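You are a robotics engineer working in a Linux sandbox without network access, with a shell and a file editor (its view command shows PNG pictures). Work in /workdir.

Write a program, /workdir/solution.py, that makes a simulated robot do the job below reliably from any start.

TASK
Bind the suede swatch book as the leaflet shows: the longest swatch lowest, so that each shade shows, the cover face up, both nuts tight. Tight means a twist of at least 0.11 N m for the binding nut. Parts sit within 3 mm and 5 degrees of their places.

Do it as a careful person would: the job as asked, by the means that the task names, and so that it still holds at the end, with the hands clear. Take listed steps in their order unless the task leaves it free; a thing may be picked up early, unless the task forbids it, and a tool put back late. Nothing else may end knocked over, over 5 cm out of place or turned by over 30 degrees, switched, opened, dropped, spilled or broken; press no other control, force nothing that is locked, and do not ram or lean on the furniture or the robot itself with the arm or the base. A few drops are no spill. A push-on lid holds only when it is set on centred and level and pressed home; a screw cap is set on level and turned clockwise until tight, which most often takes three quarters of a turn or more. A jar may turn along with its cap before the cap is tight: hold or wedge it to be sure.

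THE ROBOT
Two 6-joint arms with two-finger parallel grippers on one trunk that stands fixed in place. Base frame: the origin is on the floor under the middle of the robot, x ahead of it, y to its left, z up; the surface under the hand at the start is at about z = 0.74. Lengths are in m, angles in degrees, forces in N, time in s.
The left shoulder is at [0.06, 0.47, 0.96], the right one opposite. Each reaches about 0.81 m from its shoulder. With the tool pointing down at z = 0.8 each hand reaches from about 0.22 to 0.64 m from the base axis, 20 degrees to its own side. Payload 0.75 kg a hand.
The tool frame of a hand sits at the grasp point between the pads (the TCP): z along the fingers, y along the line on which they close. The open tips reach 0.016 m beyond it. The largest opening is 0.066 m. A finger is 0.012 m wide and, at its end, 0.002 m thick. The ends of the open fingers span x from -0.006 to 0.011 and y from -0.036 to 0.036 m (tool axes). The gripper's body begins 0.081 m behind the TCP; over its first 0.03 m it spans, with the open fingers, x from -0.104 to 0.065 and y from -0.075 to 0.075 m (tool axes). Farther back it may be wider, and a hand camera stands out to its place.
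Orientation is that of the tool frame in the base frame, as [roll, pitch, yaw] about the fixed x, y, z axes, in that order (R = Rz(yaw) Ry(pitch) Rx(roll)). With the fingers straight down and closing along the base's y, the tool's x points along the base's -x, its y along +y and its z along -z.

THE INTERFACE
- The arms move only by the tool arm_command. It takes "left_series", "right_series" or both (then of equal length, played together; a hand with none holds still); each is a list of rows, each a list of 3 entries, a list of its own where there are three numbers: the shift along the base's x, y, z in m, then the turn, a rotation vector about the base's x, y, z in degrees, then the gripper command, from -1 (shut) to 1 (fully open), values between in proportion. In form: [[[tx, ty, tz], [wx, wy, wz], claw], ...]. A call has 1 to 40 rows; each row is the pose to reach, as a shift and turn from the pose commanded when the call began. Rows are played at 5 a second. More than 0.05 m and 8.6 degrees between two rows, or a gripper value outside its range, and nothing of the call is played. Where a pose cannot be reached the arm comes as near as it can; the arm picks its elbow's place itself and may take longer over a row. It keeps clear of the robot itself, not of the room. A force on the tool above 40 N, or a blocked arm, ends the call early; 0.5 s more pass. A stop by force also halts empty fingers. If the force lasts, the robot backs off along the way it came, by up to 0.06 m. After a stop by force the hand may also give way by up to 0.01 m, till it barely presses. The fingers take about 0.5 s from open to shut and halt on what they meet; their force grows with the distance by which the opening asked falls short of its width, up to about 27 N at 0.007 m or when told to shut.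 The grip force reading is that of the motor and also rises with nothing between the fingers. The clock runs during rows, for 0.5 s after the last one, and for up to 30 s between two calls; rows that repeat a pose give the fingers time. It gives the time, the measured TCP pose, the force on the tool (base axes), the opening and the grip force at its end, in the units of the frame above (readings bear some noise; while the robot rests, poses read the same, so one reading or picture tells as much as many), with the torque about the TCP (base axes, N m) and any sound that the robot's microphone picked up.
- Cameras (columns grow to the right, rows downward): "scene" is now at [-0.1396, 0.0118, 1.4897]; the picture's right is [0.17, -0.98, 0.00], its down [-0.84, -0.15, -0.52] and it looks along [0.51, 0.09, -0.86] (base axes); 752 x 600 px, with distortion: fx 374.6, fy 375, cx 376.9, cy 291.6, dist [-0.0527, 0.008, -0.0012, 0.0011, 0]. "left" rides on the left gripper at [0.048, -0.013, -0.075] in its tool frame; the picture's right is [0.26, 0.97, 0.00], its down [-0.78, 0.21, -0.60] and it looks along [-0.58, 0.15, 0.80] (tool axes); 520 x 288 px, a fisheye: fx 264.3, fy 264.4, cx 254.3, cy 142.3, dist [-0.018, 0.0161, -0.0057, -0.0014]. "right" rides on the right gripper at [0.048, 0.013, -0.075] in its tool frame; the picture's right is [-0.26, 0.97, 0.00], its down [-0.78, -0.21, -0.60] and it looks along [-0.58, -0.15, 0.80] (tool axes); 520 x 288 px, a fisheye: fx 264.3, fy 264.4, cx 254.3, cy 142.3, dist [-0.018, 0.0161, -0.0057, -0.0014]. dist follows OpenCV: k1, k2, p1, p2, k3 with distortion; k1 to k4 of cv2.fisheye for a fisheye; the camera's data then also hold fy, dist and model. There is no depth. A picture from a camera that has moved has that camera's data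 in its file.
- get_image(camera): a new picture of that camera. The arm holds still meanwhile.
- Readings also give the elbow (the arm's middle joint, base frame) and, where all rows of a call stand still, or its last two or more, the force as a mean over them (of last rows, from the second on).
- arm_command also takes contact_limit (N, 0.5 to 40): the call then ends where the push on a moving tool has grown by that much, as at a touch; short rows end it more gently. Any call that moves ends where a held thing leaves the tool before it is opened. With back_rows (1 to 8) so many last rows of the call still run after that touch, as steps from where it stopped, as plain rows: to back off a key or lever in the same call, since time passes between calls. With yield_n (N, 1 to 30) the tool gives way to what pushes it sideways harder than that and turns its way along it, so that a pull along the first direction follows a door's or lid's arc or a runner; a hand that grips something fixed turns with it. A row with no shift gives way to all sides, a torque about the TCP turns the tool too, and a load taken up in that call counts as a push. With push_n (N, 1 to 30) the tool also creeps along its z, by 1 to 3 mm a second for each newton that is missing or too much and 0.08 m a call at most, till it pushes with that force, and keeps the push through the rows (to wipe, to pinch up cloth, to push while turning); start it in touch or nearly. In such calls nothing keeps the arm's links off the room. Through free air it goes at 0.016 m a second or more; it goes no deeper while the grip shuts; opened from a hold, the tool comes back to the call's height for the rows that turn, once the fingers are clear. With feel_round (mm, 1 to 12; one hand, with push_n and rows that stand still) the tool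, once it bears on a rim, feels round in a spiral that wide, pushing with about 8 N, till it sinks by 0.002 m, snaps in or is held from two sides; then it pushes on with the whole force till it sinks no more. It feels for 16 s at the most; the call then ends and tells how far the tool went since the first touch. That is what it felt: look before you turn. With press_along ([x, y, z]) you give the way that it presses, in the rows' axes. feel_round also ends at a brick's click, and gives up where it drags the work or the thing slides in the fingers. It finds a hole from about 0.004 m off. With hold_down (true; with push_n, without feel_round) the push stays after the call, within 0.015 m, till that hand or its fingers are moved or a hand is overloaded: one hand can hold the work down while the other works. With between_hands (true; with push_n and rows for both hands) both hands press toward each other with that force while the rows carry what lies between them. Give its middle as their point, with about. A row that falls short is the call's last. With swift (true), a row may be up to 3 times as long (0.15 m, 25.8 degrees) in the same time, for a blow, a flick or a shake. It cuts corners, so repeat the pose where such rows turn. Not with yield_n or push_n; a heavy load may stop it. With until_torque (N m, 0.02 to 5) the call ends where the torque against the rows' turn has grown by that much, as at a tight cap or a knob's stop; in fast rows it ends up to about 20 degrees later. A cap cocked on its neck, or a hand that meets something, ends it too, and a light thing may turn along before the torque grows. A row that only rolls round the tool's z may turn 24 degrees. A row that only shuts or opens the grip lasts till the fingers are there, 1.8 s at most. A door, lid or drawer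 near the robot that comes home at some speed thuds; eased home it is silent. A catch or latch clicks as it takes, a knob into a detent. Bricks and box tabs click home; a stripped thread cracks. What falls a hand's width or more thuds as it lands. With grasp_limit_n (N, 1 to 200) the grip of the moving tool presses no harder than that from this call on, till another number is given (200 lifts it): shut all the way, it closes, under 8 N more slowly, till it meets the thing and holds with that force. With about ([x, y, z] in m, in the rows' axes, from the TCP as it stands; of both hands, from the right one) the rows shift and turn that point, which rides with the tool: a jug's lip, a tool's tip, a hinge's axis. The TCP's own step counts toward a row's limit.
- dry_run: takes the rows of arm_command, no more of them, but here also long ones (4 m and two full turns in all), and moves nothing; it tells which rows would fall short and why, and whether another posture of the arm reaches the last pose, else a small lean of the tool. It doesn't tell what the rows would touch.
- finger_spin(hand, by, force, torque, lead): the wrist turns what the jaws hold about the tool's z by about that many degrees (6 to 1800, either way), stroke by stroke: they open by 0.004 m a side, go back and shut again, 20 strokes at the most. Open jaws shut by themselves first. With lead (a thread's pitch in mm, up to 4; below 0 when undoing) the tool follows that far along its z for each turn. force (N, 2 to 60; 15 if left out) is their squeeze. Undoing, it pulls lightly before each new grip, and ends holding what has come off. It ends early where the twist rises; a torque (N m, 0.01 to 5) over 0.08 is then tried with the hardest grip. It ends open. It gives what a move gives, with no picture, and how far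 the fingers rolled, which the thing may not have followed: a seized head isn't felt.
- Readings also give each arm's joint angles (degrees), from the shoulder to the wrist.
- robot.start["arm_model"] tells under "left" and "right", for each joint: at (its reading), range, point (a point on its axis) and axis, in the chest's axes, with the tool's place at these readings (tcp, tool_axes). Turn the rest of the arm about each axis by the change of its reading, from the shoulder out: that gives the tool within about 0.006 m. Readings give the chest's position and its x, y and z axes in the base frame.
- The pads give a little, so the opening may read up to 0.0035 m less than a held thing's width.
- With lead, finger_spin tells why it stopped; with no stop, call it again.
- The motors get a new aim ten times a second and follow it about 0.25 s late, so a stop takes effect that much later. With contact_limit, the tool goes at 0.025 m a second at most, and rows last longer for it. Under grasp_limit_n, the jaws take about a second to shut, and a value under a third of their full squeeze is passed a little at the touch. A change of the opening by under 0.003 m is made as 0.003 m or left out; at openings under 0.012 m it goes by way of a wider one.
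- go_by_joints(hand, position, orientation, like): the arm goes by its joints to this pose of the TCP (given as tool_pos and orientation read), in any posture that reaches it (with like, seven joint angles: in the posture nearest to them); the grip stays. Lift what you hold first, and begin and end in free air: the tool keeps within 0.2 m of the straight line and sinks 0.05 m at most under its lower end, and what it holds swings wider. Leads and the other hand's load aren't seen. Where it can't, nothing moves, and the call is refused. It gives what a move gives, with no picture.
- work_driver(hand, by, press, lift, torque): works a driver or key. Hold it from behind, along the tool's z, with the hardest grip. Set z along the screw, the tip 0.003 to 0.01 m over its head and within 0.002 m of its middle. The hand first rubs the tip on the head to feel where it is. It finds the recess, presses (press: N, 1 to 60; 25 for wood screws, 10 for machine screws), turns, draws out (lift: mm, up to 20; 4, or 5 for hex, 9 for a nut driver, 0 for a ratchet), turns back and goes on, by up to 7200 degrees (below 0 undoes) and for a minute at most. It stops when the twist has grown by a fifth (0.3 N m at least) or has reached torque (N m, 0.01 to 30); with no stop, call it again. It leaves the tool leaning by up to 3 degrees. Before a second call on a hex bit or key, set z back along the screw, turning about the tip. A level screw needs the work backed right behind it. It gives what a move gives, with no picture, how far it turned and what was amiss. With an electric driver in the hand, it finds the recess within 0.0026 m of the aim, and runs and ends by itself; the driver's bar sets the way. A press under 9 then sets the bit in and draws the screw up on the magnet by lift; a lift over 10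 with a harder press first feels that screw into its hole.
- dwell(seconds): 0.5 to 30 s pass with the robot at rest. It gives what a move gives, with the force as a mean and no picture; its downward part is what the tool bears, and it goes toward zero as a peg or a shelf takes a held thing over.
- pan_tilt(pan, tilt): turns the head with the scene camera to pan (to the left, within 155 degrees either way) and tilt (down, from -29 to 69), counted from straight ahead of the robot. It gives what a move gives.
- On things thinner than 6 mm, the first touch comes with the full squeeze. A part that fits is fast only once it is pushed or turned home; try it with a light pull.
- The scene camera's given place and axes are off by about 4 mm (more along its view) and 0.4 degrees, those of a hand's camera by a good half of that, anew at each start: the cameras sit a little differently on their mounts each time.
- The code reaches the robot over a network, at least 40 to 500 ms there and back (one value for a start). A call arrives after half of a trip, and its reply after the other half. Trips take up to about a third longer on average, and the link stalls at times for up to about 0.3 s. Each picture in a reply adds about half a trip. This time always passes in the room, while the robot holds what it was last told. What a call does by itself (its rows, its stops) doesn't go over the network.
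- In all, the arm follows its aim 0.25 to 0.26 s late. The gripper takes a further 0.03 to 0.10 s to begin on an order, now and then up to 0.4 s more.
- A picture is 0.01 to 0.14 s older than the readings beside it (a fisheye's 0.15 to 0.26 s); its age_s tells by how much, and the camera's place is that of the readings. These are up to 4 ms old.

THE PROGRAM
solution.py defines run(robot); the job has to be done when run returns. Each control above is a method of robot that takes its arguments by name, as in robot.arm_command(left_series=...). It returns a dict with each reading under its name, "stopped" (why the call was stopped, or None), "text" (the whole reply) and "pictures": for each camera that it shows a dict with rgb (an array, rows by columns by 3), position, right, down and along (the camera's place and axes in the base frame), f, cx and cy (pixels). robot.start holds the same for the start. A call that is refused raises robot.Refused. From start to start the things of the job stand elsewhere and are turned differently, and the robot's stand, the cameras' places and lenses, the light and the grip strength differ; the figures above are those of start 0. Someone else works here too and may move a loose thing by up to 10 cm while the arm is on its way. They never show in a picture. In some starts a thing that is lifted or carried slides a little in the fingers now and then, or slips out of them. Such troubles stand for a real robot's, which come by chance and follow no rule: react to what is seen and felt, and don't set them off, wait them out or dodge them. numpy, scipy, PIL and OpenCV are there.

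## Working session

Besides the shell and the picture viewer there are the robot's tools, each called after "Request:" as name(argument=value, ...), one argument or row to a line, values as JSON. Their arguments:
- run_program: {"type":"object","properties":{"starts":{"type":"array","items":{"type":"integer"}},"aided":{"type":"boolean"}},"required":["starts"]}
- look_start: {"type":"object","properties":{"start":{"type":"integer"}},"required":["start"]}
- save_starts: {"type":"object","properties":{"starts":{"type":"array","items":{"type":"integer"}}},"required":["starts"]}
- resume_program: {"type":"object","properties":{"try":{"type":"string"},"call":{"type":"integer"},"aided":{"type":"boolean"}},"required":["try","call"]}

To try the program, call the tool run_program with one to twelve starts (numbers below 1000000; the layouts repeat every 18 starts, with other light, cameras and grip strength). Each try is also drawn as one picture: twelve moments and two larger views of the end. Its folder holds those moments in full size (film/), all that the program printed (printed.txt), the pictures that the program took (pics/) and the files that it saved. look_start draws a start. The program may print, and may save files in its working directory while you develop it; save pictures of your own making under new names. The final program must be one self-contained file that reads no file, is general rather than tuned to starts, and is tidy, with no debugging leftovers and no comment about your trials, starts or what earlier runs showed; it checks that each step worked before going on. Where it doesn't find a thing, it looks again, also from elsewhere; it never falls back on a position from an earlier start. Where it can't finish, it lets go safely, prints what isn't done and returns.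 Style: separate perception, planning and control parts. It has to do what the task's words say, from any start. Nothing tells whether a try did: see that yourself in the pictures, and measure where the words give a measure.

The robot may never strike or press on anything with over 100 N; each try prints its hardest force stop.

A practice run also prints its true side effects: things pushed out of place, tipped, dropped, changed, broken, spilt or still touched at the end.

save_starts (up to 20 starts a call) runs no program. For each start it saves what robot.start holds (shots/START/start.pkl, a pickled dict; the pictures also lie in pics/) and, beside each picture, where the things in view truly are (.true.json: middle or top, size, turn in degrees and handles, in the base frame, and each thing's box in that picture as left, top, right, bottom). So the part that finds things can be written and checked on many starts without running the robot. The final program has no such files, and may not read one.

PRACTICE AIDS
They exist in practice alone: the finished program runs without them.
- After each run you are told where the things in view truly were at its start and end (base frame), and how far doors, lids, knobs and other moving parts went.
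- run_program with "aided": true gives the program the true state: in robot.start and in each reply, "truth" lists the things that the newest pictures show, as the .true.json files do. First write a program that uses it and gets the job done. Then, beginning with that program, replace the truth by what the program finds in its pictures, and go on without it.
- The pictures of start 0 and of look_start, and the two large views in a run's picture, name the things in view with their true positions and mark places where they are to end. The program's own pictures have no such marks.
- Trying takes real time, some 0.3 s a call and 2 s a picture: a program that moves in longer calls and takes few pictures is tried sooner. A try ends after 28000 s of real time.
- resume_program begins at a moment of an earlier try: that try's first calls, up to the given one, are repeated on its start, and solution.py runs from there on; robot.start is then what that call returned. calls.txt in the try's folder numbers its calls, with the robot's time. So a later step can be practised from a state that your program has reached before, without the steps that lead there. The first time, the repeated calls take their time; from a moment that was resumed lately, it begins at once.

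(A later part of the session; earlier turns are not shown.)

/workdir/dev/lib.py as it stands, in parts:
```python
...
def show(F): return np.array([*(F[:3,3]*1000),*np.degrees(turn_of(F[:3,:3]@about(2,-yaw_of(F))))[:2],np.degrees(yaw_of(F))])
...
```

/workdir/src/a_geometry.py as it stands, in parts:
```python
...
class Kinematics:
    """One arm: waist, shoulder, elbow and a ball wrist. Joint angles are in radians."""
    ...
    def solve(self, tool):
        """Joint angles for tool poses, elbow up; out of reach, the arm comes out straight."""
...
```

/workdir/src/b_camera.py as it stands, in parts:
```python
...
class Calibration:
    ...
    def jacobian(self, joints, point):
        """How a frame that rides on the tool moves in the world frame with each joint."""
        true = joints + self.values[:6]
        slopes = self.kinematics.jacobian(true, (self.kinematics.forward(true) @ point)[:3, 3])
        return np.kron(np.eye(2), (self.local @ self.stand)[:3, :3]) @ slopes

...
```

```bash
cd /workdir; cat src/h_plan.py
```

```text
# ======================================================================================
# Planning: what stands on the bench, and the room that a hand takes
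# ======================================================================================

TIP = np.array([0.0047, 0, 0.0165])      # midway between the fingertips, in the tool's frame
CARRY_Z = MAT_Z + POST_HEIGHT + 0.03     # fingertips and loads travel at least this high
HOPELESS = 60.0                          # a plan that costs more isn't tried
SPARE = 0.016                            # the jaws open this much wider than what they take


class Block:
    """A box between two corners in a frame; lean shears it along x as it rises."""

    def __init__(self, frame, low, high, lean=0.0):
        self.frame, self.low, self.high, self.lean = frame, np.array(low), np.array(high), lean

    def clearance(self, points):
        local = apply(inverse(self.frame), points)
        local[..., 0] -= self.lean * local[..., 2]
        return np.maximum(self.low - local, local - self.high).max(-1)

    def footprint(self):
        return apply(self.frame, lattice_of(*zip(self.low[:2], self.high[:2]), [0]))[:, :2]


def flat_block(part, frame):
    return Block(frame, (part.head, -part.width / 2, -part.thick), (part.tail, part.width / 2, 0))


def flat_points(part):
    return lattice_of(np.linspace(part.head, part.tail, 13), np.linspace(-0.5, 0.5, 3) * part.width, [-part.thick])


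def stand_under(part, frame):
    """The base and the two rails on which a part is laid out."""
    middle = levelled(frame @ shift(part.middle), MAT_Z)
    length, width, rail, gauge = (0.17, 0.04, 0.0055, 0.0135) if part is PLATE else (0.09, 0.075, 0.01, 0.028)
    return [Block(middle, (-length / 2, -width / 2, 0), (length / 2, width / 2, 0.006))] + [
        Block(middle, (x - rail / 2, -width / 2, 0), (x + rail / 2, width / 2, part.rest - MAT_Z)) for x in (-gauge, gauge)]


def finger_points(opening):
    rows = []
    for side in (-1, 1):
        near, far, outer, back = finger_corners(opening, side)
        edges = np.vstack([np.linspace(near, far, 3), np.linspace(near, outer, 6), np.linspace(far, back, 6)])
        rows += [edges, edges + [0, side * 0.002, 0]]
    return np.vstack(rows)


BODY = np.vstack([lattice_of(np.linspace(-0.035, 0.035, 4), np.linspace(-0.075, 0.075, 8), [-0.075]),
                  lattice_of([-0.035, 0.035], [-0.075, 0.075], [-0.13]),
                  lattice_of(np.linspace(-0.11, -0.05, 4), [-0.025, 0, 0.025], [-0.081]),
                  lattice_of([-0.11, 0.065], [-0.025, 0.025], [-0.135, -0.072]),
                  lattice_of([-0.04, 0.04], [-0.04, 0.04], [-0.2])])


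def hand_points(arm):
    """Points all over the hand and the flat part that it may hold, in the tool's frame."""
    load = [apply(arm.held[1], flat_points(arm.held[0]))] if arm.held and arm.held[0] in PILE else []
    return np.vstack([BODY, finger_points(arm.width)] + load)


class Bench:
    """Where things are believed to be, in the world frame."""

    def __init__(self):
        self.leaflet = self.book = None
        self.top = BOARD
        self.loose = {}          # the frames of the flat parts that aren't in the book or in a hand
        self.nuts = []           # those of the nuts on the mat
        self.stands = {}         # the blocks on which each flat part was laid out

    def shift(self, offset):
        self.leaflet, self.book = offset @ self.leaflet, offset @ self.book
        self.loose = {part: offset @ frame for part, frame in self.loose.items()}
        self.nuts = [offset @ nut for nut in self.nuts]
        for blocks in self.stands.values():
            for block in blocks:
                block.frame = offset @ block.frame

    def tall_blocks(self):
        wide, high = LEAFLET_SIZE
        return [Block(self.leaflet, (-0.005, -wide / 2, 0), (0.14, wide / 2, high), LEAFLET_LEAN),
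                Block(self.leaflet, (0.135, -1, 0), (1, 1, 1))]

    def book_blocks(self):
        pile = PILE[:PILE.index(self.top) + 1]
        posts = Block(self.book, (HOLE_X[0] - 0.006, -0.006, 0), (HOLE_X[1] + 0.006, 0.006, POST_HEIGHT + 0.004))
        return [posts] + [flat_block(part, self.book @ shift(z=top_of(part))) for part in pile]

    def blocks(self, without=None, book=True):
        """Everything that a hand must keep clear of, but for one flat part or nut."""
        blocks = self.tall_blocks() + [block for stand in self.stands.values() for block in stand]
        blocks += [flat_block(part, frame) for part, frame in self.loose.items() if part is not without]
        blocks += [Block(nut, (-0.01, -0.01, 0), (0.01, 0.01, NUT_HEIGHT)) for nut in self.nuts if nut is not without]
        return blocks + (self.book_blocks() if book else [])

    def bears(self, stand):
        """Whether a flat part lies over a stand."""
        return any(stand[0].clearance(levelled(frame @ shift(part.middle), MAT_Z)[:3, 3][None])[0] < 0.02
                   for part, frame in self.loose.items())

    def on_table(self, points):
        """Which points lie among the things that are known to stand on the table."""
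        known = [block for stand in self.stands.values() for block in stand] + self.book_blocks()
        hull = cv2.convexHull(np.vstack([block.footprint() for block in known]).astype(np.float32))[:, 0]
        edges, spokes = np.roll(hull, -1, 0) - hull, points[..., None, :2] - hull
        inside = (edges[:, 0] * spokes[..., 1] - edges[:, 1] * spokes[..., 0]) / np.linalg.norm(edges, axis=1)
        return inside.min(-1) > -0.015


def clearance(blocks, points):
    """The least room between some blocks and each set of points."""
    low, high = points.reshape(-1, 3).min(0), points.reshape(-1, 3).max(0)
    room = np.full(points.shape[:-2], 0.05)
    for block in blocks:
        corners = block.footprint()
        if (corners.min(0) < high[:2] + 0.05).all() and (corners.max(0) > low[:2] - 0.05).all():
            room = np.minimum(room, block.clearance(points).min(-1))
    return room


# ======================================================================================
# Planning: grasps, places and ways
# ======================================================================================

def over(value, easy, scale):
    return (np.maximum(value - easy, 0) / scale) ** 2


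def hand_pose(x, y, z, yaw, lean=0.0, cant=0.0):
    """The tool's pose for fingertips at x, y, z, with the camera toward yaw and the hand leaning away from it."""
    x, y, z, yaw, lean, cant = np.broadcast_arrays(x, y, z, yaw, lean, cant)
    rotation = about(2, yaw) @ about(0, cant) @ about(1, -lean) @ np.diag([1.0, -1, -1])
    return pose(rotation, np.stack([x, y, z], -1)) @ shift(*-TIP)


def posture_cost(arm, tools):
    """A stretched arm moves coarsely; a straight wrist or a joint near its limit is no better."""
    joints = arm.calibration.joints(tools)
    stretch, margin = arm.kin.stretch(joints + arm.calibration.values[:6]), arm.kin.margin(joints)
    cost = over(stretch, 0.5, 0.045) + over(-joints[..., 4], -0.8, 0.25) + over(-margin, -0.25, 0.1)
    return np.where((stretch < 0.594) & (margin > 0.1) & (joints[..., 4] > 0.33), cost, np.inf)


def crowding_cost(blocks, tools, opening):
    body = apply(tools, BODY)
    room = np.minimum(clearance(blocks, body), body[..., 2].min(-1) - MAT_Z)
    fingers = clearance(blocks, apply(tools, finger_points(opening)))
    return over(-room, -0.015, 0.006) + over(-fingers, -0.004, 0.0018)


def lies_on_mat(part, frame):
    return frame[2, 3] - part.thick < MAT_Z + 0.006


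def flat_grasps(part, on_mat, places=None):
    """Grasps across a flat part by its edges, in the part's frame, and how little each is liked."""
    if places is None:
        places = [0] if part is PLATE else np.arange(-0.024, min(part.tail - 0.015, 0.065), 0.004)
    cants = np.radians([0, -6, 6, -12, 12] if part is PLATE and not on_mat else [0])
    x, yaw, lean, cant = lattice_of(places, [0, np.pi], np.radians([-10, 0, 10, 20, 25, 30]), cants).T
    depth = -0.0004 - 0.005 * np.abs(np.sin(lean)) if on_mat else 0.0012 + np.abs(np.sin(cant)) * part.width / 2
    ahead = -x * np.cos(yaw)
    cost = (((lean - 0.38) / 0.4) ** 2 + (cant / 0.15) ** 2 + (x / 0.05) ** 2 + ((x - part.middle) / 0.09) ** 2
            + over(ahead, 0.015, 0.02))
    return hand_pose(x, 0, -part.thick - depth, yaw, lean, cant), cost


def best_transfer(bench, arms, part, frame, goal, book=True):
    """The cheapest (cost, arm, grasp) that takes a flat part from frame to goal; book says if it's in the way there."""
    grasps, liking = flat_grasps(part, on_mat=lies_on_mat(part, frame))
    opening, best = part.width + SPARE, (np.inf, None, None)
    here, there = bench.blocks(part, book=part is not BOARD), bench.blocks(part, book=book)
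    for arm in arms:
        cost = liking + 0.5 * posture_cost(arm, frame @ grasps) + posture_cost(arm, goal @ grasps)
        able = np.isfinite(cost)
        if able.any():
            cost[able] += (crowding_cost(here, frame @ grasps[able], opening)
                           + crowding_cost(there, goal @ grasps[able], opening))
            best = min(best, (cost.min(), arm, grasps[np.argmin(cost)]), key=lambda option: option[0])
    return best


def seat_of(book, part):
    """Where a part is let go on the posts: a little above its place, for the fingertips reach below it."""
    return book @ shift(z=top_of(part) + 0.005)


def best_binding(bench, arms, part, frame):
    """The cheapest (cost, arm, grasp, frame) that takes a flat part to the posts; the plate fits either way round."""
    ends = [frame, part.reversed(frame)] if part is PLATE else [frame]
    options = [(*best_transfer(bench, arms, part, end, seat_of(bench.book, part), book=False), end) for end in ends]
    return min(options, key=lambda option: option[0])


def best_staging(bench, arms, part, frame):
    """(arm, grasp, goal) that sets a flat part down where it can be taken to the posts from, or None."""
    empty = [stand[0].frame for owner, stand in bench.stands.items()
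             if (owner is PLATE) == (part is PLATE) and not bench.bears(stand)]
    goals = [spot @ flat_pose(0, 0, part.rest - MAT_Z + part.thick, yaw) @ shift(-part.middle)
             for spot in empty for yaw in (0, np.pi)]
    on_mat, _ = free_frames(bench, part, part, book=True)
    grasps, liking = flat_grasps(part, True, [0.0])
    reach = sum(np.minimum((liking + posture_cost(arm, on_mat[:, None] @ grasps)).min(1), 50) for arm in arms)
    best, least = None, HOPELESS
    for goal in goals + list(on_mat[np.argsort(reach)[:60:4]]):
        cost, arm, grasp = best_transfer(bench, arms, part, frame, goal)
        if cost < least:
            cost += best_binding(bench, arms, part, goal)[0] + 3 * lies_on_mat(part, goal)
            if cost < least:
                best, least = (arm, grasp, goal), cost
    return best


def best_viewpoint(bench, arms, frame):
    """(arm, tool pose) for a look at a frame's origin from above."""
    yaw = np.arange(12) * np.pi / 6
    tools = hand_pose(frame[0, 3] + 0.03 * np.cos(yaw), frame[1, 3] + 0.03 * np.sin(yaw), CARRY_Z + 0.02, yaw, 0.35)
    crowding = crowding_cost(bench.blocks(), tools, Arm.OPENING)
    costs = np.array([posture_cost(arm, tools) + crowding for arm in arms])
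    arm, tool = np.unravel_index(np.argmin(costs), costs.shape)
    return arms[arm], tools[tool]


def side_viewpoint(bench, arm, over_posts):
    """A tool pose near the one given, from which the camera sees both posts past the fingers and their load."""
    x, y, z, yaw = lattice_of(np.arange(-0.075, 0.076, 0.015), np.arange(-0.105, 0.106, 0.015), [0.03, 0.05, 0.07],
                              np.radians([0, -30, 30, -60, 60])).T
    tools = bench.book @ flat_pose(x, y, z, yaw) @ inverse(bench.book) @ over_posts
    into_camera = inverse(tools @ arm.calibration.mount) @ bench.book
    low = top_of(bench.top)

    def hidden(points):
        return 1 - arm.last_view.shows(arm.last_view.image_of(apply(into_camera, points)), 5).mean(1)
    around_posts = lattice_of([-0.031, -0.015, 0.015, 0.031], [-0.008, 0.008], [(low + POST_HEIGHT) / 2, POST_HEIGHT])
    edges = lattice_of(np.linspace(-0.04, 0.05, 7), [-0.026, 0.026], [low])
    cost = (30 * hidden(around_posts) + 6 * hidden(edges) + (x ** 2 + y ** 2 + z ** 2) / 0.1 ** 2 + yaw ** 2
            + 0.3 * posture_cost(arm, tools))
    best = np.argsort(cost)[:200]
    room = clearance(bench.tall_blocks(), apply(tools[best], hand_points(arm)))
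    return tools[best[np.argmin(cost[best] + over(-room, -0.025, 0.005))]]


def upright_cost(arm, places):
    """The cost of a hand that points straight down at the given places, whichever way it's rolled."""
    outward = np.arctan2(*(places - arm.kin.shoulder)[..., 1::-1].T).T
    costs = [posture_cost(arm, pose(about(2, outward + yaw) @ np.diag([1.0, -1, -1]), places)) for yaw in (0, np.pi)]
    return np.minimum(*costs)


def free_frames(bench, part, without, book):
    """Frames in which a flat part could lie on the mat with room to spare."""
    x, y, yaw = lattice_of(np.arange(0.27, 0.56, 0.012), np.arange(-0.2, 0.4, 0.012), np.arange(24) * np.pi / 12).T
    frames = flat_pose(x, y, MAT_Z + part.thick, yaw)
    frames = frames[bench.on_table(apply(frames, part.corners())).all(1)]
    points = apply(frames, flat_points(part) + [0, 0, 0.002])
    room = clearance([Block(block.frame, block.low - [0, 0, 0.03], block.high + [0, 0, 0.03], block.lean)
                      for block in bench.blocks(without, book)], points)
    return frames[room > 0.012], room[room > 0.012]


def book_costs(bench, arms, books):
    """How awkward the rest of the job would be with the book in each of the given frames."""
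    total = np.zeros(len(books))
    for part, frame in bench.loose.items():
        grasps, liking = flat_grasps(part, False, [0] if part is PLATE else [-0.012, min(part.middle, 0.04)])
        cheapest = np.full(len(books), 14.0)
        for arm in arms:
            ends = [frame, part.reversed(frame)] if part is PLATE else [frame]
            taking = liking + 0.5 * np.min([posture_cost(arm, end @ grasps) for end in ends], 0)
            able = taking < 10
            if able.any():
                placing = posture_cost(arm, seat_of(books, part)[:, None] @ grasps[able])
                cheapest = np.minimum(cheapest, (taking[able] + placing).min(1))
        total += cheapest
    for x in HOLE_X:
        tips = (books @ shift(x, 0, POST_HEIGHT))[:, :3, 3]
        total += 3 * np.minimum(np.min([upright_cost(arm, tips) for arm in arms], 0), 30)
    return total


def better_place_for_board(bench, arms):
    """(arm, grasp, goal) for a move of the bare board that is worth its trouble, or None."""
    board = bench.book @ shift(z=BOARD.thick)
    frames, room = free_frames(bench, BOARD, None, book=False)
    books = frames @ shift(z=-BOARD.thick)
    moves = np.linalg.norm((books - bench.book)[:, :2, 3], axis=1) / 0.1 + np.abs(wrap(yaw_of(books) - yaw_of(board))) / 2
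    costs = book_costs(bench, arms, books) + moves + over(-room, -0.025, 0.01)
    staying = book_costs(bench, arms, bench.book[None])[0]
    for index in np.argsort(costs)[:12]:
        if costs[index] + 8 < staying:
            cost, arm, grasp = best_transfer(bench, arms, BOARD, board, frames[index], book=False)
            if cost < 8:
                return arm, grasp, frames[index]
    return None


def way_between(arm, start, end, winding, pull_in, rise, count=41):
    """Tool poses along which the wrist swings round the shoulder while the hand keeps its lean."""
    s = np.linspace(0, 1, count)
    bulge = np.sin(np.pi * s)
    headings = [np.arctan2(tool[1, 1], tool[0, 1]) for tool in (start, end)]
    leans = [about(2, -heading) @ tool[:3, :3] for heading, tool in zip(headings, (start, end))]
    sweep = wrap(headings[1] - headings[0]) + 2 * np.pi * winding
    easing = Rotation.from_rotvec(s[:, None] * turn_of(leans[1] @ leans[0].T)).as_matrix()
    rotations = about(2, headings[0] + s * sweep) @ easing @ leans[0]
    first, last = (complex(*(tool[:3, 3] - arm.kin.hand * tool[:3, 2] - arm.kin.shoulder)[:2]) for tool in (start, end))
    wrist = ((abs(first) + s * (abs(last) - abs(first)) - pull_in * bulge)
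             * np.exp(1j * (np.angle(first) + s * np.angle(last / first))))
    places = np.stack([wrist.real, wrist.imag, 0 * s], 1) + arm.kin.shoulder + arm.kin.hand * rotations[:, :, 2]
    places[:, 2] = start[2, 3] + s * (end[2, 3] - start[2, 3]) + rise * bulge
    return pose(rotations, places)


def best_way(bench, arm, end):
    """Joints along a way through free air to the given tool pose, or None."""
    points, best, least = hand_points(arm), None, np.inf
    for winding, pull_in, rise in lattice_of([0, -1, 1], [0, 0.06, 0.13, -0.06], [0.01, 0.06, 0.14]):
        tools = way_between(arm, arm.tool, end, winding, pull_in, rise)
        joints = arm.calibration.joints(tools)
        if np.abs(np.diff(joints, axis=0)).max() > 0.6 or arm.kin.margin(joints[3:]).min() < 0.02:
            continue
        room = clearance(bench.tall_blocks() + bench.book_blocks()[:1], apply(tools, points))
        wanted = np.minimum(0.025, min(room[0], room[-1]) + 0.04 * np.sin(np.linspace(0, np.pi, len(room))))
        cost = over(wanted - room, 0, 0.004).max() + 8 * abs(pull_in) + 8 * rise + over(-joints[:, 4].min(), -0.5, 0.2)
        if cost < least:
            best, least = joints, cost
    return best
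```

```bash
cd /workdir; cat src/k_arm.py src/m_hands.py
```

```text
# ======================================================================================
# Control: one arm
# ======================================================================================

class Setback(Exception):
    """A step didn't work out, but the job may go on after a fresh look."""


class Arm:
    """Moves one arm in the world frame, allowing for the sag and the friction of its joints."""

    OPENING = 0.066
    FINE = [1, 3, 4, 5]      # shoulder and wrist: the joints that make short moves well

    def __init__(self, robot, side, lattice):
        self.robot, self.side, self.lattice = robot, side, lattice
        start = robot.start
        self.kin = Kinematics(start['arm_model'][side], np.array(start['chest position']))
        self._read(start)
        self.calibration = Calibration(self.kin, inverse(self.kin.forward(self.joints)) @ self._picture().pose)
        self.extra_sag, self.extra_play = np.zeros(6), np.zeros(6)
        self.aim = self.joints + self._lag(self.joints, 0)
        self.aim_known = False
        self.claw = 1.0
        self.held = None         # or a thing and its frame in the tool's
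        self.last_view = None

    # ---- state

    def _read(self, reply):
        self.reply = reply
        joints = np.radians(reply[self.side + '_joint angles'])[Kinematics.JOINTS]
        read = pose(Rotation.from_euler('xyz', reply[self.side + '_orientation'], degrees=True).as_matrix(),
                    reply[self.side + '_tool_pos'])
        self.joints = self._refined(joints, read, np.eye(4))
        self.width = reply[self.side + '_grip_width']
        self.force = np.array(reply[self.side + '_wrist_force'])
        self.torque = np.array(reply[self.side + '_wrist_torque'])

    def _refined(self, joints, read, mount):
        model = self.kin.forward(joints) @ mount
        weighted = self.kin.jacobian(joints, model[:3, 3]).T * np.repeat([50.0, 1.0], 3)
        normal = weighted @ self.kin.jacobian(joints, model[:3, 3]) + 0.5 * np.eye(6)
        return joints + np.linalg.solve(normal, weighted @ gap(read, model))

    @property
    def tool(self):
        return self.calibration.tool(self.joints)

    def _lag(self, joints, heading):
        """How far the aim has to lie beyond joints that move the given ways (-1, 0 or 1)."""
        tool, _, points = self.kin.chain(joints)
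        lever = -self.kin.jacobian(joints, (tool[:3, 3] + points[3]) / 2)[2]
        sag = np.array([0.02, 0.31, -0.46, 0, -0.04, 0]) - np.array([0, 3.17, 0, 5.25, 3.46, 0]) * lever
        play = np.array([0.33, 0.11, 0.36, 0.11, 0.03, 0.26]) + np.array([0, 1.25, 0, 1.34, 1.28, 0]) * np.abs(lever)
        return np.radians(sag + play * heading) + self.extra_sag + self.extra_play * heading

    # ---- commands

    def _play(self, aims, **options):
        """Plays joint aims as rows of the tool."""
        for first in range(0, len(aims), 40):
            origin = self.kin.forward(self.aim)
            steps = [gap(self.kin.forward(aim), origin) for aim in aims[first:first + 40]]
            rows = [[step[:3].tolist(), np.degrees(step[3:]).tolist(), self.claw] for step in steps]
            self._read(self.robot.arm_command(**{self.side + '_series': rows}, **options))
            self.aim = aims[first:first + 40][-1]
            if self.reply['stopped']:
                self.aim, self.aim_known = self.joints + self._lag(self.joints, 0), False
                raise Setback('the %s arm was stopped: %s' % (self.side, self.reply['stopped']))

    def jump(self, joints):
        """Goes through free air by an absolute command, after which the aim is known exactly."""
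        aim = joints + self._lag(joints, 0)
        tool = self.kin.forward(aim)
        self._read(self.robot.go_by_joints(
            hand=self.side, position=tool[:3, 3].tolist(), like=np.insert(np.degrees(aim), 2, 0).tolist(),
            orientation=Rotation.from_matrix(tool[:3, :3]).as_euler('xyz', degrees=True).tolist()))
        self.aim_known = not self.reply['stopped']
        self.aim = aim if self.aim_known else self.joints + self._lag(self.joints, 0)

    def follow(self, path, learn=False, **options):
        """Takes the joints through the readings in path, one a row."""
        before, aims, last = self.joints, [], self.joints
        for joints in path:
            heading = np.clip((joints - last) / np.radians(0.03), -1, 1)
            aims.append(joints + self._lag(joints, heading))
            last = joints
        self._play(aims + aims[-1:], **options)
        if learn:
            slid = (np.abs(heading) == 1) & ((self.joints - before) * heading > np.radians(0.1))
            surprise = slid * np.clip(path[-1] - self.joints, -0.006, 0.006)
            self.extra_sag += 0.15 * surprise
            self.extra_play += 0.15 * surprise * heading

    def _spaced(self, at, step, angle):
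        """Joints at(s) for s up to 1, close enough for rows of the given length and turn."""
        tools = [self.kin.forward(at(s)) for s in np.linspace(0, 1, 13)]
        moves = np.array([gap(b, a) for a, b in zip(tools, tools[1:])])
        count = 12 * max(np.linalg.norm(moves[:, :3], axis=1).max() / step,
                         np.linalg.norm(moves[:, 3:], axis=1).max() / np.radians(angle))
        count = int(np.ceil(max(count, 2)))
        return [at((i + 1) / count) for i in range(count)]

    def line(self, target, step=0.012, **options):
        """Moves the tool along a straight line."""
        start = self.tool
        way = gap(target, start)
        self.follow(self._spaced(lambda s: self.calibration.joints(nudged(start, way * s)), step, 3), **options)

    def sweep(self, way, step=0.03):
        """Moves briskly along a way that is given by evenly spaced joints."""
        marks = np.linspace(0, 1, len(way))
        self.follow(self._spaced(lambda s: np.array([np.interp(s, marks, joint) for joint in way.T]), step, 6))

    def glide(self, target, point, step=0.0015, learn=True):
        """Brings point, a frame that rides on the tool, to the target's place and yaw; its tilt is left free."""
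        joints, calibration = self.joints.copy(), self.calibration
        start = self.tool @ point
        way = gap(target, start)
        count = max(3, int(np.ceil(np.linalg.norm(way[:3]) / step)))
        path = []
        for row in range(1, count + 1):
            goal = nudged(start, way * row / count)
            for _ in range(2):
                slopes = calibration.jacobian(joints, point)[np.ix_([0, 1, 2, 5], self.FINE)]
                joints[self.FINE] += np.linalg.solve(slopes, gap(goal, calibration.tool(joints) @ point)[[0, 1, 2, 5]])
            path.append(joints.copy())
        self.follow(path, learn)

    def jaws(self, width, force=None):
        self.claw = float(np.clip(2 * width / self.OPENING - 1, -1, 1))
        options = {} if force is None else {'grasp_limit_n': force}
        self._play([self.aim] * 2, **options)

    def relax(self):
        """Takes the load off the joints, so that the hand stays put when it lets go."""
        self._play([self.joints + self._lag(self.joints, 0)] * 2)

    # ---- sight

    def _picture(self):
        return View(self.robot.get_image(camera=self.side)['pictures'][self.side])

    def look(self):
        """A picture from the hand, placed in the world frame; a fix on the grid improves the calibration."""
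        view = self._picture()
        self.joints = self._refined(self.joints, view.pose, self.calibration.read_mount)
        view.pose = self.calibration.camera(self.joints)
        hide_fingers(view, self.tool, self.width)
        if self.held and self.held[0] in PILE:
            hide_flat(view, self.held[0], self.tool @ self.held[1])
        found = grid_fix(view, loose=len(self.calibration.fixes) < 3)
        camera = found and self.lattice.place(*found, view.pose, self.calibration)
        if camera is not None:
            self.calibration.add(self.joints, camera, found[1])
            view.pose, view.fixed = self.calibration.camera(self.joints), True
        self.last_view = view
        return view

    def measure_mount(self, views):
        """Finds where the camera sits on the hand from the outline of the open fingers."""
        calibration, outline = self.calibration, fingers_outline(self.width)
        views = [copy.copy(view) for view in views]
        for view in views:
            view.pose, view.hidden = calibration.read_mount, 0 * view.hidden
        guess = likeliest(views[-1], lambda eye: outline, np.eye(4), steps_within(0.009, 0.006, 0.0105, pitch=0.0015), 3)
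        fit = Fit(views, lambda eye: outline, guess, [0.005] * 3 + [0.002] * 3)
        if min(fit.support(0), fit.support(2)) < 0.5:
            return False
        calibration.mean[6:9] = gap(inverse(fit.frame) @ calibration.read_mount, calibration.read_mount)[:3]
        calibration.spread[6:9] = 0.0004
        return True


# ======================================================================================
# Control: getting about, looking round and handling flat parts
# ======================================================================================

def needed(found, what):
    if found is None:
        raise Setback(what)
    return found


def raised(tool, height=CARRY_Z):
    return shift(z=max(0.0, height - apply(tool, TIP)[2])) @ tool


class Hands:
    """Both arms at the bench. One works at a time, while the other waits out of the way."""

    EDGE_GRIP = 14           # N

    def __init__(self, robot):
        self.robot, self.bench = robot, Bench()
        lattice = Lattice()
        self.arms = [Arm(robot, side, lattice) for side in ('left', 'right')]
        self.head_error = np.eye(4)
        self.working = None
        for arm in self.arms:
            arm.jump(arm.kin.solve(self._rest_pose(arm)))

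    # ---- getting about

    @staticmethod
    def _rest_pose(arm):
        return hand_pose(*(arm.kin.shoulder + [0.18, 0, 0.075]), np.pi)

    def rise(self, arm):
        """Straight up to where the hand can travel."""
        goal = raised(arm.tool)
        if goal[2, 3] > arm.tool[2, 3] + 0.006:
            arm.line(goal, 0.008)
        if not arm.aim_known:
            arm.jump(arm.joints)

    def park(self):
        if self.working:
            self.travel(self.working, self._rest_pose(self.working))
            self.working = None

    def travel(self, arm, tool):
        if self.working is not arm:
            self.park()
            self.working = arm
        self.rise(arm)
        arm.sweep(needed(best_way(self.bench, arm, raised(tool)), 'there is no way for the %s arm' % arm.side))

    def lower(self, arm, target, point, heights):
        """Lets a frame that rides on the tool down onto the target by stages; gives what it still lacks."""
        for height in heights:
            arm.glide(shift(z=height) @ target, point)
        return gap(shift(z=heights[-1]) @ target, arm.tool @ point)

    # ---- looking round

    def calibrate(self, arm):
        """Looks at the mat's grid in several postures, and at the fingers, to learn the arm's errors."""
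        side = np.sign(arm.kin.shoulder[1])
        middle, views, mounted = 0.075 + 0.095 * side, [], False
        for across in (0.0, 0.06 * side, 0.12 * side):
            for x, z, yaw, lean in ((0.36, 0.865, 180, 0), (0.4, 0.845, -90, 25), (0.4, 0.845, 90, -10), (0.36, 0.845, 180, -15)):
                self.travel(arm, hand_pose(x, middle + across, z, np.radians(yaw * side), np.radians(lean)))
                views.append(arm.look())
                mounted = mounted or (len(views) >= 3 and arm.measure_mount(views[-3:]))
                if mounted and len(arm.calibration.fixes) >= 4:
                    return
        raise Setback('the %s arm could not be calibrated' % arm.side)

    def surveys(self):
        """Wide pictures of the bench, one after another: by the head, then by each hand from above."""
        self.park()
        for pan, tilt in ((10, 52), (-10, 50), (30, 50)):
            self.robot.pan_tilt(pan=pan, tilt=tilt)
            view = View(self.robot.get_image(camera='scene')['pictures']['scene'])
            view.pose = self.head_error @ view.pose
            yield Survey(view, self.bench.leaflet)
        for arm in self.arms:
            for across in (0.25, 0.45):
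                y = arm.kin.shoulder[1] - across * np.sign(arm.kin.shoulder[1])
                self.travel(arm, hand_pose(0.36, y, 0.97, np.pi))
                yield Survey(arm.look(), self.bench.leaflet)

    def sight_book(self, arm, reach):
        bench = self.bench
        bench.book = needed(find_book(arm.look(), bench.top, bench.book, reach), 'the book is not where it was')

    # ---- flat parts

    def _feel_held(self, arm):
        """Sees how the part lies in the fingers by now."""
        part, frame = arm.held
        view = arm.look()
        if abs(arm.width - part.width) > 0.005:
            raise Setback('the %s is not in the hand' % part.name)
        frame = needed(find_held(view, part, arm.tool @ frame), 'the %s is askew in the hand' % part.name)
        arm.held = part, inverse(arm.tool) @ frame
        return arm.held[1]

    def take_flat(self, arm, part, frame, grasp):
        tip = shift(*apply(grasp, TIP))
        arm.jaws(part.width + SPARE)
        self.travel(arm, frame @ grasp)
        frame = needed(find_flat(arm.look(), part, frame, 0.018), 'the %s is not where it was' % part.name)
        for _ in range(3):
            arm.line(shift(z=0.018) @ frame @ grasp, 0.006)
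            frame = needed(find_flat(arm.look(), part, frame, 0), 'the %s has moved' % part.name)
            miss = self.lower(arm, frame @ tip, inverse(grasp) @ tip, (0.009, 0.004, 0))
            if np.linalg.norm(miss[:2]) < 0.003 and -0.0015 < miss[2] < 0.002:
                break
        else:
            raise Setback('the fingers do not get down beside the %s' % part.name)
        arm.held = part, inverse(arm.tool) @ frame
        arm.jaws(0, self.EDGE_GRIP)
        self.bench.loose.pop(part, None)
        self._feel_held(arm)
        arm.line(shift(z=0.012) @ arm.tool, 0.003)

    def _let_go(self, arm, width):
        arm.relax()
        arm.jaws(width)
        arm.held = None

    def lay_down(self, arm, goal):
        """Sets the flat part in the hand down in the given frame."""
        part, frame = arm.held
        self.travel(arm, goal @ inverse(frame))
        arm.line(shift(z=0.018) @ goal @ inverse(frame), 0.006)
        frame = self._feel_held(arm)
        lowest = apply(goal @ inverse(frame), finger_points(arm.width))[:, 2].min()
        self.lower(arm, shift(z=max(0.0, MAT_Z - lowest)) @ goal, frame, (0.008, 0.003, 0))
        self._let_go(arm, part.width + SPARE)
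        if part is BOARD:
            self.bench.book = levelled(goal, MAT_Z)
        else:
            self.bench.loose[part] = goal
        self.rise(arm)

    def _enter_posts(self, arm):
        """Lowers the part in the hand onto the posts; says whether they have gone into its holes."""
        part, frame = arm.held
        tips = self.bench.book @ shift(z=POST_HEIGHT + part.thick)
        holes = lattice_of(HOLE_X, [0], [-part.thick])

        def off_tips():
            return apply(arm.tool @ arm.held[1], holes) - apply(tips, holes)
        arm.line(shift(z=0.02) @ tips @ inverse(frame), 0.008)
        frame = self._feel_held(arm)
        for attempt in range(6):
            if attempt or tilt_of(arm.tool @ frame) > np.radians(2):
                arm.line(shift(z=0.02) @ tips @ inverse(frame), 0.005)
            self.lower(arm, tips, frame, (0.011, 0.006, 0.003))
            if np.linalg.norm(off_tips()[:, :2], axis=1).max() < 0.0008 + 0.0001 * attempt:
                break
        arm.glide(shift(z=-0.006) @ tips, frame, learn=False)
        self._feel_held(arm)
        return off_tips()[:, 2].max() < -0.0025

    def put_on_posts(self, arm):
        bench, (part, _) = self.bench, arm.held
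        for _ in range(4):
            over_posts = bench.book @ shift(z=POST_HEIGHT + part.thick) @ inverse(arm.held[1])
            self.travel(arm, side_viewpoint(bench, arm, over_posts))
            self.sight_book(arm, 0.012)
            if self._enter_posts(arm):
                break
        else:
            raise Setback('the %s does not go onto the posts' % part.name)
        frame = arm.held[1]
        below = -part.thick - apply(inverse(frame), finger_points(arm.width))[:, 2].min()
        arm.glide(bench.book @ shift(z=top_of(part) + max(below, 0) + 0.001), frame, 0.003, learn=False)
        self._let_go(arm, part.width + SPARE)
        arm.line(raised(arm.tool), 0.008)
        view = arm.look()
        bench.book = needed(find_book(view, part, bench.book, 0.008), 'the %s is not seen in the book' % part.name)
        bench.top = part
        return height_above_seat(view, part, bench.book)
```

```bash
cd /workdir; cat src/p_job.py dev/hook.py dev/x7.py dev/mk.sh; cat dev/x5.py; cat dev/lib.py dev/fv.py
```

```text
# ======================================================================================
# The job
# ======================================================================================

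class Job:
    def __init__(self, robot):
        self.hands = Hands(robot)
        self.bench, self.arms = self.hands.bench, self.hands.arms

    def take_stock(self):
        """Finds the book and everything that is still to go into it."""
        bench = self.bench
        held = [arm.held[0] for arm in self.arms if arm.held]
        wanted = [part for part in PILE[PILE.index(bench.top) + 1:] if part not in held]
        book, loose, nuts = None, {}, []
        for survey in self.hands.surveys():
            bench.leaflet = survey.leaflet
            book = survey.book(bench.top) if book is None else book
            nuts = max(nuts, survey.nuts(), key=len)
            for part in wanted:
                frame = loose[part] if part in loose else survey.flat(part, part.rest + part.thick)
                if frame is not None:
                    loose[part] = frame
            if book is not None and len(loose) == len(wanted) and len(nuts) >= 2:
                break
        bench.book, bench.loose, bench.nuts = needed(book, 'the back board is not to be seen'), loose, nuts
        for part, frame in loose.items():
            bench.stands.setdefault(part, stand_under(part, frame))

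    def prepare(self):
        bench, hands = self.bench, self.hands
        self.take_stock()
        for arm in self.arms[::-1]:
            hands.calibrate(arm)
        arm, tool = best_viewpoint(bench, self.arms, bench.book @ shift(0.025))
        hands.travel(arm, tool)
        book = needed(find_book(arm.look(), BOARD, bench.book, 0.03), 'the back board is not where it was')
        hands.head_error = shift(*((book - bench.book) @ [BOARD.middle, 0, 0, 1])[:2])
        bench.shift(hands.head_error)
        bench.book = book

    def place_board(self):
        move = better_place_for_board(self.bench, self.arms)
        if move:
            arm, grasp, goal = move
            self.hands.take_flat(arm, BOARD, self.bench.book @ shift(z=BOARD.thick), grasp)
            self.hands.lay_down(arm, goal)

    def bind(self, part):
        bench, hands = self.bench, self.hands
        frame = needed(bench.loose.get(part), 'the %s is not to be seen' % part.name)
        cost, arm, grasp, frame = best_binding(bench, self.arms, part, frame)
        move = best_staging(bench, self.arms, part, frame) if cost > 15 else None
        if move:
            hands.take_flat(move[0], part, frame, move[1])
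            hands.lay_down(move[0], move[2])
            cost, arm, grasp, frame = best_binding(bench, self.arms, part, move[2])
        if cost > HOPELESS:
            raise Setback('the %s is out of reach' % part.name)
        hands.take_flat(arm, part, frame, grasp)
        return hands.put_on_posts(arm)

import pickle,time as _time,traceback
LOG=[]; NV=[0]
np.set_printoptions(precision=1,suppress=True,linewidth=220,floatmode='fixed')
def show(F): return np.array([*(F[:3,3]*1000),*np.degrees(turn_of(F[:3,:3]@about(2,-yaw_of(F))))[:2],np.degrees(yaw_of(F))])
def sg(g): return np.array([*(g[:3]*1000),*np.degrees(g[3:])])
TRACE=[]
def tr(*a): TRACE.append(' '.join(str(x) for x in a))
_look=Arm.look
def look(self,*a,**k):
    v=_look(self,*a,**k); v.n=NV[0]; NV[0]+=1
    LOG.append(('view',self.side,{x:y for x,y in v.__dict__.items() if x!='smooth'},self.tool,self.width,self.reply['time']))
    if not v.fixed: tr('  view',v.n,'not fixed')
    return v
Arm.look=look
def save(): pickle.dump(LOG,open('log.pkl','wb')); open('trace.txt','w').write('\n'.join(TRACE)+'\n')
LASTFIT=[None]
_sup=supported
def supported(fit,*d): LASTFIT[0]=fit; return _sup(fit,*d)
def _wrapfind(name):
    f=globals()[name]
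    def g(view,*a):
        r=f(view,*a); guess=[x for x in a if isinstance(x,np.ndarray)][0]; fit=LASTFIT[0]
        LOG.append(('find',name,view.n,[getattr(x,'name',x) for x in a],r))
        tr('  %s v%d %s'%(name,view.n,getattr(a[0],'name','')),'NONE' if r is None else show(inverse(guess)@r),' '.join('%.2f'%fit.support(k) for k in range(6)))
        return r
    globals()[name]=g
for _n in ('find_flat','find_held','find_book','find_nut'): _wrapfind(_n)
_glide=Arm.glide
def glide(self,target,point,*a,**k):
    _glide(self,target,point,*a,**k); tr('    glide z%.1f'%((target[2,3]-MAT_Z)*1000),show(inverse(target)@self.tool@point),'F',self.force)
Arm.glide=glide
def _wrapm(cls,name):
    f=getattr(cls,name)
    def g(self,*a,**k):
        arm=[x for x in a if isinstance(x,Arm)]
        tr(name,*[getattr(x,'name',None) or x.side for x in a if isinstance(x,(Arm,Flat))],*(['t=%.0f'%arm[0].reply['time'],'stretch %.3f'%arm[0].kin.stretch(arm[0].joints)] if arm else []))
        try: r=f(self,*a,**k)
        except Exception as e: tr(' !',name,repr(e)); raise
        if r is not None: tr(' ->',name,r)
        return r
    setattr(cls,name,g)
for _n in ('take_flat','lay_down','_enter_posts','put_on_posts','calibrate'): _wrapm(Hands,_n)
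def dump(job,path):
    r=job.hands.robot; job.hands.robot=None; keep=[a.reply for a in job.arms]
    st={'arms':[{k:(v.__dict__ if k in('calibration','lattice') else v) for k,v in a.__dict__.items() if k not in('robot','kin','reply','held','last_view')} for a in job.arms]}
    job.hands.robot=r
    for a in st['arms']: a['calibration']={k:v for k,v in a['calibration'].items() if k!='kinematics'}
    b=job.bench; st.update(kin=[a.kin.__dict__ for a in job.arms],book=b.book,leaflet=b.leaflet,top=PILE.index(b.top),loose={PILE.index(p):f for p,f in b.loose.items()},nuts=b.nuts,
        stands={PILE.index(p):[x.__dict__ for x in s] for p,s in b.stands.items()},head=job.hands.head_error,working=job.hands.working and job.hands.working.side)
    pickle.dump(st,open(path,'wb'))
def restore(robot,st):
    def mk(cls,d): o=cls.__new__(cls); o.__dict__.update(d); return o
    lat=mk(Lattice,st['arms'][0]['lattice']); arms=[]
    for d,k in zip(st['arms'],st['kin']):
        kin=mk(Kinematics,k); a=mk(Arm,d); a.robot,a.kin,a.lattice,a.held=robot,kin,lat,None; a.calibration=mk(Calibration,dict(d['calibration'],kinematics=kin)); a.reply={'time':0}; arms.append(a)
    b=Bench(); b.book,b.leaflet,b.top,b.nuts=st['book'],st['leaflet'],PILE[st['top']],st['nuts']; b.loose={PILE[i]:f for i,f in st['loose'].items()}; b.stands={PILE[i]:[mk(Block,x) for x in s] for i,s in st['stands'].items()}
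    h=mk(Hands,dict(robot=robot,bench=b,arms=arms,head_error=st['head'],working={'left':arms[0],'right':arms[1],None:None}[st['working']]))
    return mk(Job,dict(hands=h,bench=b,arms=arms))
def run(robot):
    try:
        job=Job(robot); job.prepare(); print('head error',job.hands.head_error[:2,3]*1000); job.place_board()
        for p in PILE[1:]:
            print(p.name,'%.1f'%(job.bind(p)*1000),end='; ')
        job.hands.park(); dump(job,'state.pkl')
    except Exception: print(traceback.format_exc()[-600:])
    finally: save()
#!/bin/sh
cd /workdir; cat src/[a-y]_*.py dev/hook.py $1 > solution.py
def run(robot):
    lat=Lattice(); L,R=Arm(robot,'left',lat),Arm(robot,'right',lat); T=truth(robot)
    try:
        R.swing(hand(.25,-.4,1.05,180)); a=L
        vs=[]
        for P in (hand(.36,.17,.88,180),hand(.40,.16,.86,-90,25),hand(.40,.18,.86,90,-10),hand(.36,.15,.86,180,-15),hand(.38,.09,.84,-90,30)):
            a.swing(P); vs.append(a.look())
            if len(vs)==3: print(a.measure_mount(vs),a.calibration.mean[6:9]*1000)
        g=likeliest(vs[-1],board_outline,shift(z=-.005)@tframe(T['back board'][0],BOARD),steps_within(.012,.012,0,.09))
        book=Fit(vs[-1:],board_outline,g,LEVEL).frame; book=flat_pose(*book[:2,3],MAT_Z,yaw_of(book)); print('book',show(book))
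        N=shift(.29,.12,MAT_Z); G=hand(0,0,.0183,180); XY=(.01,.01,1e-4,1e-4,1e-4,1e-4)
        a.swing(shift(z=.05)@N@G); a.jaws(.04); a.line(shift(z=.025)@N@G); v=a.look()
        N=Fit([v],nut_outline,likeliest(v,nut_outline,N,steps_within(.012,.012)),XY).frame; print(show(N))
        a.line(N@G,step=.0015); a.settle(N@G); v=a.look(); f=Fit([v],nut_outline,N,XY); N=f.frame; print(show(N),f.support(0),f.support(1),f.support(1),sg(gap(N@G,a.tool)))
        a.jaws(0,15); held=inverse(a.tool)@N
        def inhand():
            nonlocal held
            v=a.look(); f=Fit([v],nut_outline,a.tool@held,(.003,.003,.0003,.01,.01,1e-4)); held=inverse(a.tool)@f.frame
            print('held',held[:3,3]*1000,'rel post',(f.frame[:3,3]-post)*1000,f.support(0),f.support(1),a.width,a.force)
        post=apply(book,[HOLE_X[0],0,POST_TOP-MAT_Z])
        inhand(); a.line(shift(z=.07)@a.tool); inhand()
        over=lambda h: shift(*post)@shift(z=h)@pose(G[:3,:3])@shift(*-held[:3,3])
        def rel(): return (apply(a.tool,held[:3,3])-post)*1000
        fix=np.zeros(3)
        for k in range(8):
            a.line(shift(*fix)@over(.022)); a.line(shift(*fix)@over(.003),step=.0015); r0=rel()
            if np.hypot(*r0[:2])>.9: fix[:2]-=.0005*r0[:2]; print('again',r0); continue
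            a.line(shift(*fix)@over(-.005),step=.0015); r1=rel(); a.line(shift(*fix)@over(-.010),step=.0015); print(r0,r1,rel(),a.force)
            if rel()[2]<-1.5: break
        inhand()
        for i in range(3):
            r=robot.finger_spin(hand='left',by=180,force=12,torque=.15,lead=1.0); print(r['text'][r['text'].find('head pan'):][:900]); a._read(r); inhand(); print(np.degrees(a.joints),r['time'])
    finally: save()
import glob,pickle,sys,json
for f in sorted(glob.glob('/workdir/src/[a-y]_*.py')): exec(compile(open(f).read(),f,'exec'))
np.set_printoptions(precision=2,suppress=True,linewidth=220,sign=' ',floatmode='fixed')
rp=lambda r,s: pose(Rotation.from_euler('xyz',r[s+'_orientation'],degrees=True).as_matrix(),r[s+'_tool_pos'])
def mkview(d):
    v=View.__new__(View); v.__dict__.update(d); v.smooth=cv2.GaussianBlur(v.rgb.astype(np.float32),(0,0),0.6); return v
def views(path):
    return [(mkview(e[2]),)+tuple(e[3:])+(e[1],) for e in pickle.load(open(path,'rb')) if e[0]=='view']
def sheet(ims,cols,path='/tmp/a.png',labels=None):
    ims=[np.ascontiguousarray(i[:,:,::-1]) for i in ims]
    for k,i in enumerate(ims): cv2.putText(i,str(labels[k] if labels is not None else k),(4,14),0,0.5,(0,255,255),1)
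    ims+=[ims[0]*0]*(-len(ims)%cols)
    cv2.imwrite(path,np.vstack([np.hstack(ims[i:i+cols]) for i in range(0,len(ims),cols)]))
def ortho(v,frame,half,res=0.0001):
    "resample the picture on the xy plane of frame"
    xs=np.arange(-half[0],half[0],res); ys=np.arange(half[1],-half[1],-res)
    X,Y=np.meshgrid(xs,ys); px=v.pixels(apply(frame,np.stack([X,Y,0*X],-1).reshape(-1,3))).reshape(X.shape+(2,)).astype(np.float32)
    return cv2.remap(v.rgb,px,None,cv2.INTER_CUBIC)
def crop(v,u,vv,h=30,z=7):
    return cv2.resize(cv2.getRectSubPix(v.rgb,(2*h,2*h),(float(u),float(vv))),None,fx=z,fy=z,interpolation=cv2.INTER_CUBIC)
def draw(v,outline,frame,z=2,im=None,col=(0,255,255),box=None):
    box=box or (0,0,v.rgb.shape[1],v.rgb.shape[0])
    if im is None: im=cv2.resize(v.rgb[box[1]:box[3],box[0]:box[2]],None,fx=z,fy=z,interpolation=cv2.INTER_CUBIC)
    for q in v.pixels(apply(frame,outline(apply(inverse(frame),v.pose[:3,3]))[:,:3])): cv2.circle(im,(int((q[0]-box[0]+.5)*z),int((q[1]-box[1]+.5)*z)),0 if z<3 else 1,col,-1)
    return im
def show(F): return np.array([*(F[:3,3]*1000),*np.degrees(turn_of(F[:3,:3]@about(2,-yaw_of(F))))[:2],np.degrees(yaw_of(F))])
def tframe(t,part):
    yaw=np.radians(t['yaw']); return flat_pose(*t['centre'][:2],part.rest+part.thick,yaw)@shift(-(part.head+part.tail)/2)
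def plot(panels,w=1400,h=110,path='/tmp/a.png'):
    "panels: list of (label,[series...]); all series of a panel share a scale"
    out=[]
    for label,ss in panels:
        im=np.full((h,w,3),255,np.uint8); lo=min(np.nanmin(s) for s in ss); hi=max(np.nanmax(s) for s in ss)+1e-9
        for s,c in zip(ss,((0,0,0),(0,0,255),(255,0,0),(0,150,0))):
            p=np.stack([np.linspace(5,w-5,len(s)),h-5-(np.asarray(s)-lo)/(hi-lo)*(h-10)],1).astype(np.int32); cv2.polylines(im,[p],False,c,1,cv2.LINE_AA)
        cv2.putText(im,'%s [%.2f %.2f]'%(label,lo,hi),(4,12),0,0.45,(0,90,0),1); im[-1]=160; out.append(im)
    cv2.imwrite(path,np.vstack(out))
from lib import *
# fv.py rundir cols z idx... : views with what was found in them
d=sorted(glob.glob('/workdir/runs/%s*/log.pkl'%sys.argv[1]))[-1]; L=pickle.load(open(d,'rb')); V={e[2]['n']:mkview(e[2]) for e in L if e[0]=='view'}
P={p.name:p for p in PILE}; ims=[]; z=float(sys.argv[3]); idx=[int(x) for x in sys.argv[4:]]
for i in idx:
    im=cv2.resize(V[i].rgb,None,fx=z,fy=z,interpolation=cv2.INTER_CUBIC)
    for e in L:
        if e[0]=='find' and e[2]==i:
            g=[x for x in e[3] if isinstance(x,np.ndarray)][0]; F=g if e[4] is None else e[4]
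            if e[1]=='find_nut': o=nut_outline
            elif e[1]=='find_book': o=book_outline(P[e[3][0]]); F=F@shift(z=top_of(P[e[3][0]]))
            else: o=P[e[3][0]].outline
            draw(V[i],o,F,z=z,im=im,col=(255,0,255) if e[4] is None else (0,255,255))
    ims.append(im)
sheet(ims,int(sys.argv[2]),labels=idx)
```

```bash
cd /workdir; ls runs | tail -8; tail -25 runs/021_start14/trace.txt; cat runs/021_start14/printed.txt | tail -20; tail -5 runs/021_start14/calls.txt | cut -c1-400; tail -3 runs/021_start3/calls.txt | cut -c1-300
```

```text
019_start23
019_start24
019_start25
019_start26
020_start14
020_start3
021_start14
021_start3
take_flat left back board t=64 stretch 0.470
  find_flat v9 back board [-0.1 -0.0 -0.6  0.1  0.1 -0.0] 0.95 0.96 0.83 nan 0.69 0.59
  find_flat v10 back board [-0.1  0.0  0.2  0.0 -0.0  0.0] 0.95 0.96 0.88 nan 0.67 0.68
    glide z9.9 [-0.3  0.1  0.6  0.0 -0.1  0.0] F [-0.3  1.6  2.1]
    glide z4.9 [-0.1  0.1  0.0  0.0 -0.2  0.0] F [-2.0  1.6  2.4]
    glide z0.9 [-0.3 -0.0  0.2  0.0 -0.1 -0.0] F [-1.6  1.9  2.1]
  find_held v11 back board [ 1.2 -0.3  0.2  0.1 -0.2  0.1] 0.94 0.97 0.85 nan 0.69 0.57
lay_down left t=86 stretch 0.537
  find_held v12 back board [-0.1  0.0  0.1  0.1  0.1 -0.0] 0.90 0.98 0.86 nan 0.67 0.60
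    glide z13.0 [ 1.0 -1.6 -1.5 -0.2 -0.4 -0.3] F [-3.1  3.6  2.0]
    glide z8.0 [-0.1 -0.2  0.2  0.2 -0.1  0.0] F [-2.4  2.0  1.4]
    glide z5.0 [-0.2 -0.5 -0.1  0.1 -0.1  0.1] F [-2.7  2.4  1.8]
take_flat right brown swatch t=35 stretch 0.346
  find_flat v13 brown swatch [-2.8  0.6 -0.4  0.1 -0.1  0.6] 0.73 0.84 0.95 0.96 0.65 0.31
  find_flat v14 brown swatch [-0.0 -0.0 -0.2 -0.0 -0.0 -0.0] 0.70 0.86 0.96 nan 0.63 0.53
    glide z23.0 [ 0.3 -1.3 -0.6 -0.3  0.0 -0.1] F [-5.1 -2.3  2.9]
    glide z18.0 [-0.6  1.1  1.6  0.4  0.3 -0.1] F [-2.3 -1.8  2.1]
    glide z14.0 [-0.7  0.8  1.2  0.4  0.3 -0.1] F [-2.4 -2.2  3.1]
  find_held v15 brown swatch [-0.0  1.0  0.8  0.1 -0.1 -1.2] 0.63 0.72 0.97 nan 0.69 0.72
put_on_posts right t=132 stretch 0.513
  find_book v16 back board [-0.7  0.5  0.0  0.0  0.0  0.2] 0.79 0.93 0.97 nan 0.78 0.75
_enter_posts right t=136 stretch 0.552
  find_held v17 brown swatch [ 0.2 -0.1 -0.3 -0.7  0.2 -0.0] 0.91 0.62 0.98 nan 0.74 0.80
 ! _enter_posts Refused('row 1 steps farther than a row can; nothing moved')
 ! put_on_posts Refused('row 1 steps farther than a row can; nothing moved')
head error [9.7 4.2]
^^^^^^^^^
  File "solution.py", line 1355, in follow
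    self._play(aims + aims[-1:], **options)
    ~~~~~~~~~~^^^^^^^^^^^^^^^^^^^^^^^^^^^^^
  File "solution.py", line 1332, in _play
    self._read(self.robot.arm_command(**{self.side + '_series': rows}, **options))
               ~~~~~~~~~~~~~~~~~~~~~~^^^^^^^^^^^^^^^^^^^^^^^^^^^^^^^^^^^^^^^^^^^^
           ~~~~~~~~~~~~^^
Refused: row 1 steps farther than a row can; nothing moved

59 134.7 s arm_command
60 136.4 s arm_command
61 136.6 s get_image
62 139.7 s arm_command
63 140.0 s get_image
305 553.2 s arm_command
306 553.3 s get_image
307 558.2 s arm_command
```

```bash
cd /workdir; ls runs/021_start14 runs/021_start14/pics | head -30; cat > dev/t30.py <<'E'
from lib import *
L=pickle.load(open('/workdir/runs/021_start14/log.pkl','rb'))
V=[e for e in L if e[0]=='view']
st=pickle.load(open('/workdir/start0/start.pkl','rb')) if 0 else pickle.load(open(sorted(glob.glob('/workdir/shots/14/start.pkl'))[0],'rb'))
kin=Kinematics(st['arm_model']['right'],np.array(st['chest position']))
for e in V[15:18]:
    print(e[2]['n'],show(e[3]),np.degrees(kin.solve(e[3])))
F=[e for e in L if e[0]=='find'][-1]; print(show(F[4]))
tool=V[17][3]; j=kin.solve(tool); point=F[4][:3,3]
J=kin.jacobian(j,point)[np.ix_([0,1,2,5],[1,3,4,5])]; print(J*1000, np.linalg.svd(J)[1])
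E
cd dev; python t30.py
```

```text
runs/021_start14:
calls.txt
film
film.png
log.pkl
pics
printed.txt
solution.py
trace.txt

runs/021_start14/pics:
000_left.json
000_left.png
000_right.json
000_right.png
000_scene.json
000_scene.png
001_left.json
001_left.png
002_right.json
002_right.png
007_scene.json
007_scene.png
010_right.json
010_right.png
012_right.json
012_right.png
015_right.json
015_right.png
017_right.json
15 [476.05 -86.06 767.54 -17.01 174.26  95.64] [  35.30   49.07   73.87   29.75   47.41  101.20]
16 [ 465.84   11.98  827.61   40.39  170.64   76.72] [  46.06   50.87   57.51   15.90   50.55  141.51]
17 [ 408.53   54.41  819.37   90.74  149.25   58.81] [  56.38   49.03   62.83    0.07   42.73  177.70]
[ 416.24   66.53  810.41    0.19   -0.04 -122.69]
[[ -82.72 -115.24 -105.03    7.74]
 [-124.40   76.83 -157.60   -4.84]
 [-644.03    0.42 -100.05    0.11]
 [   0.00 -372.46    1.09 -903.30]] [ 0.98  0.68  0.16  0.13]
```

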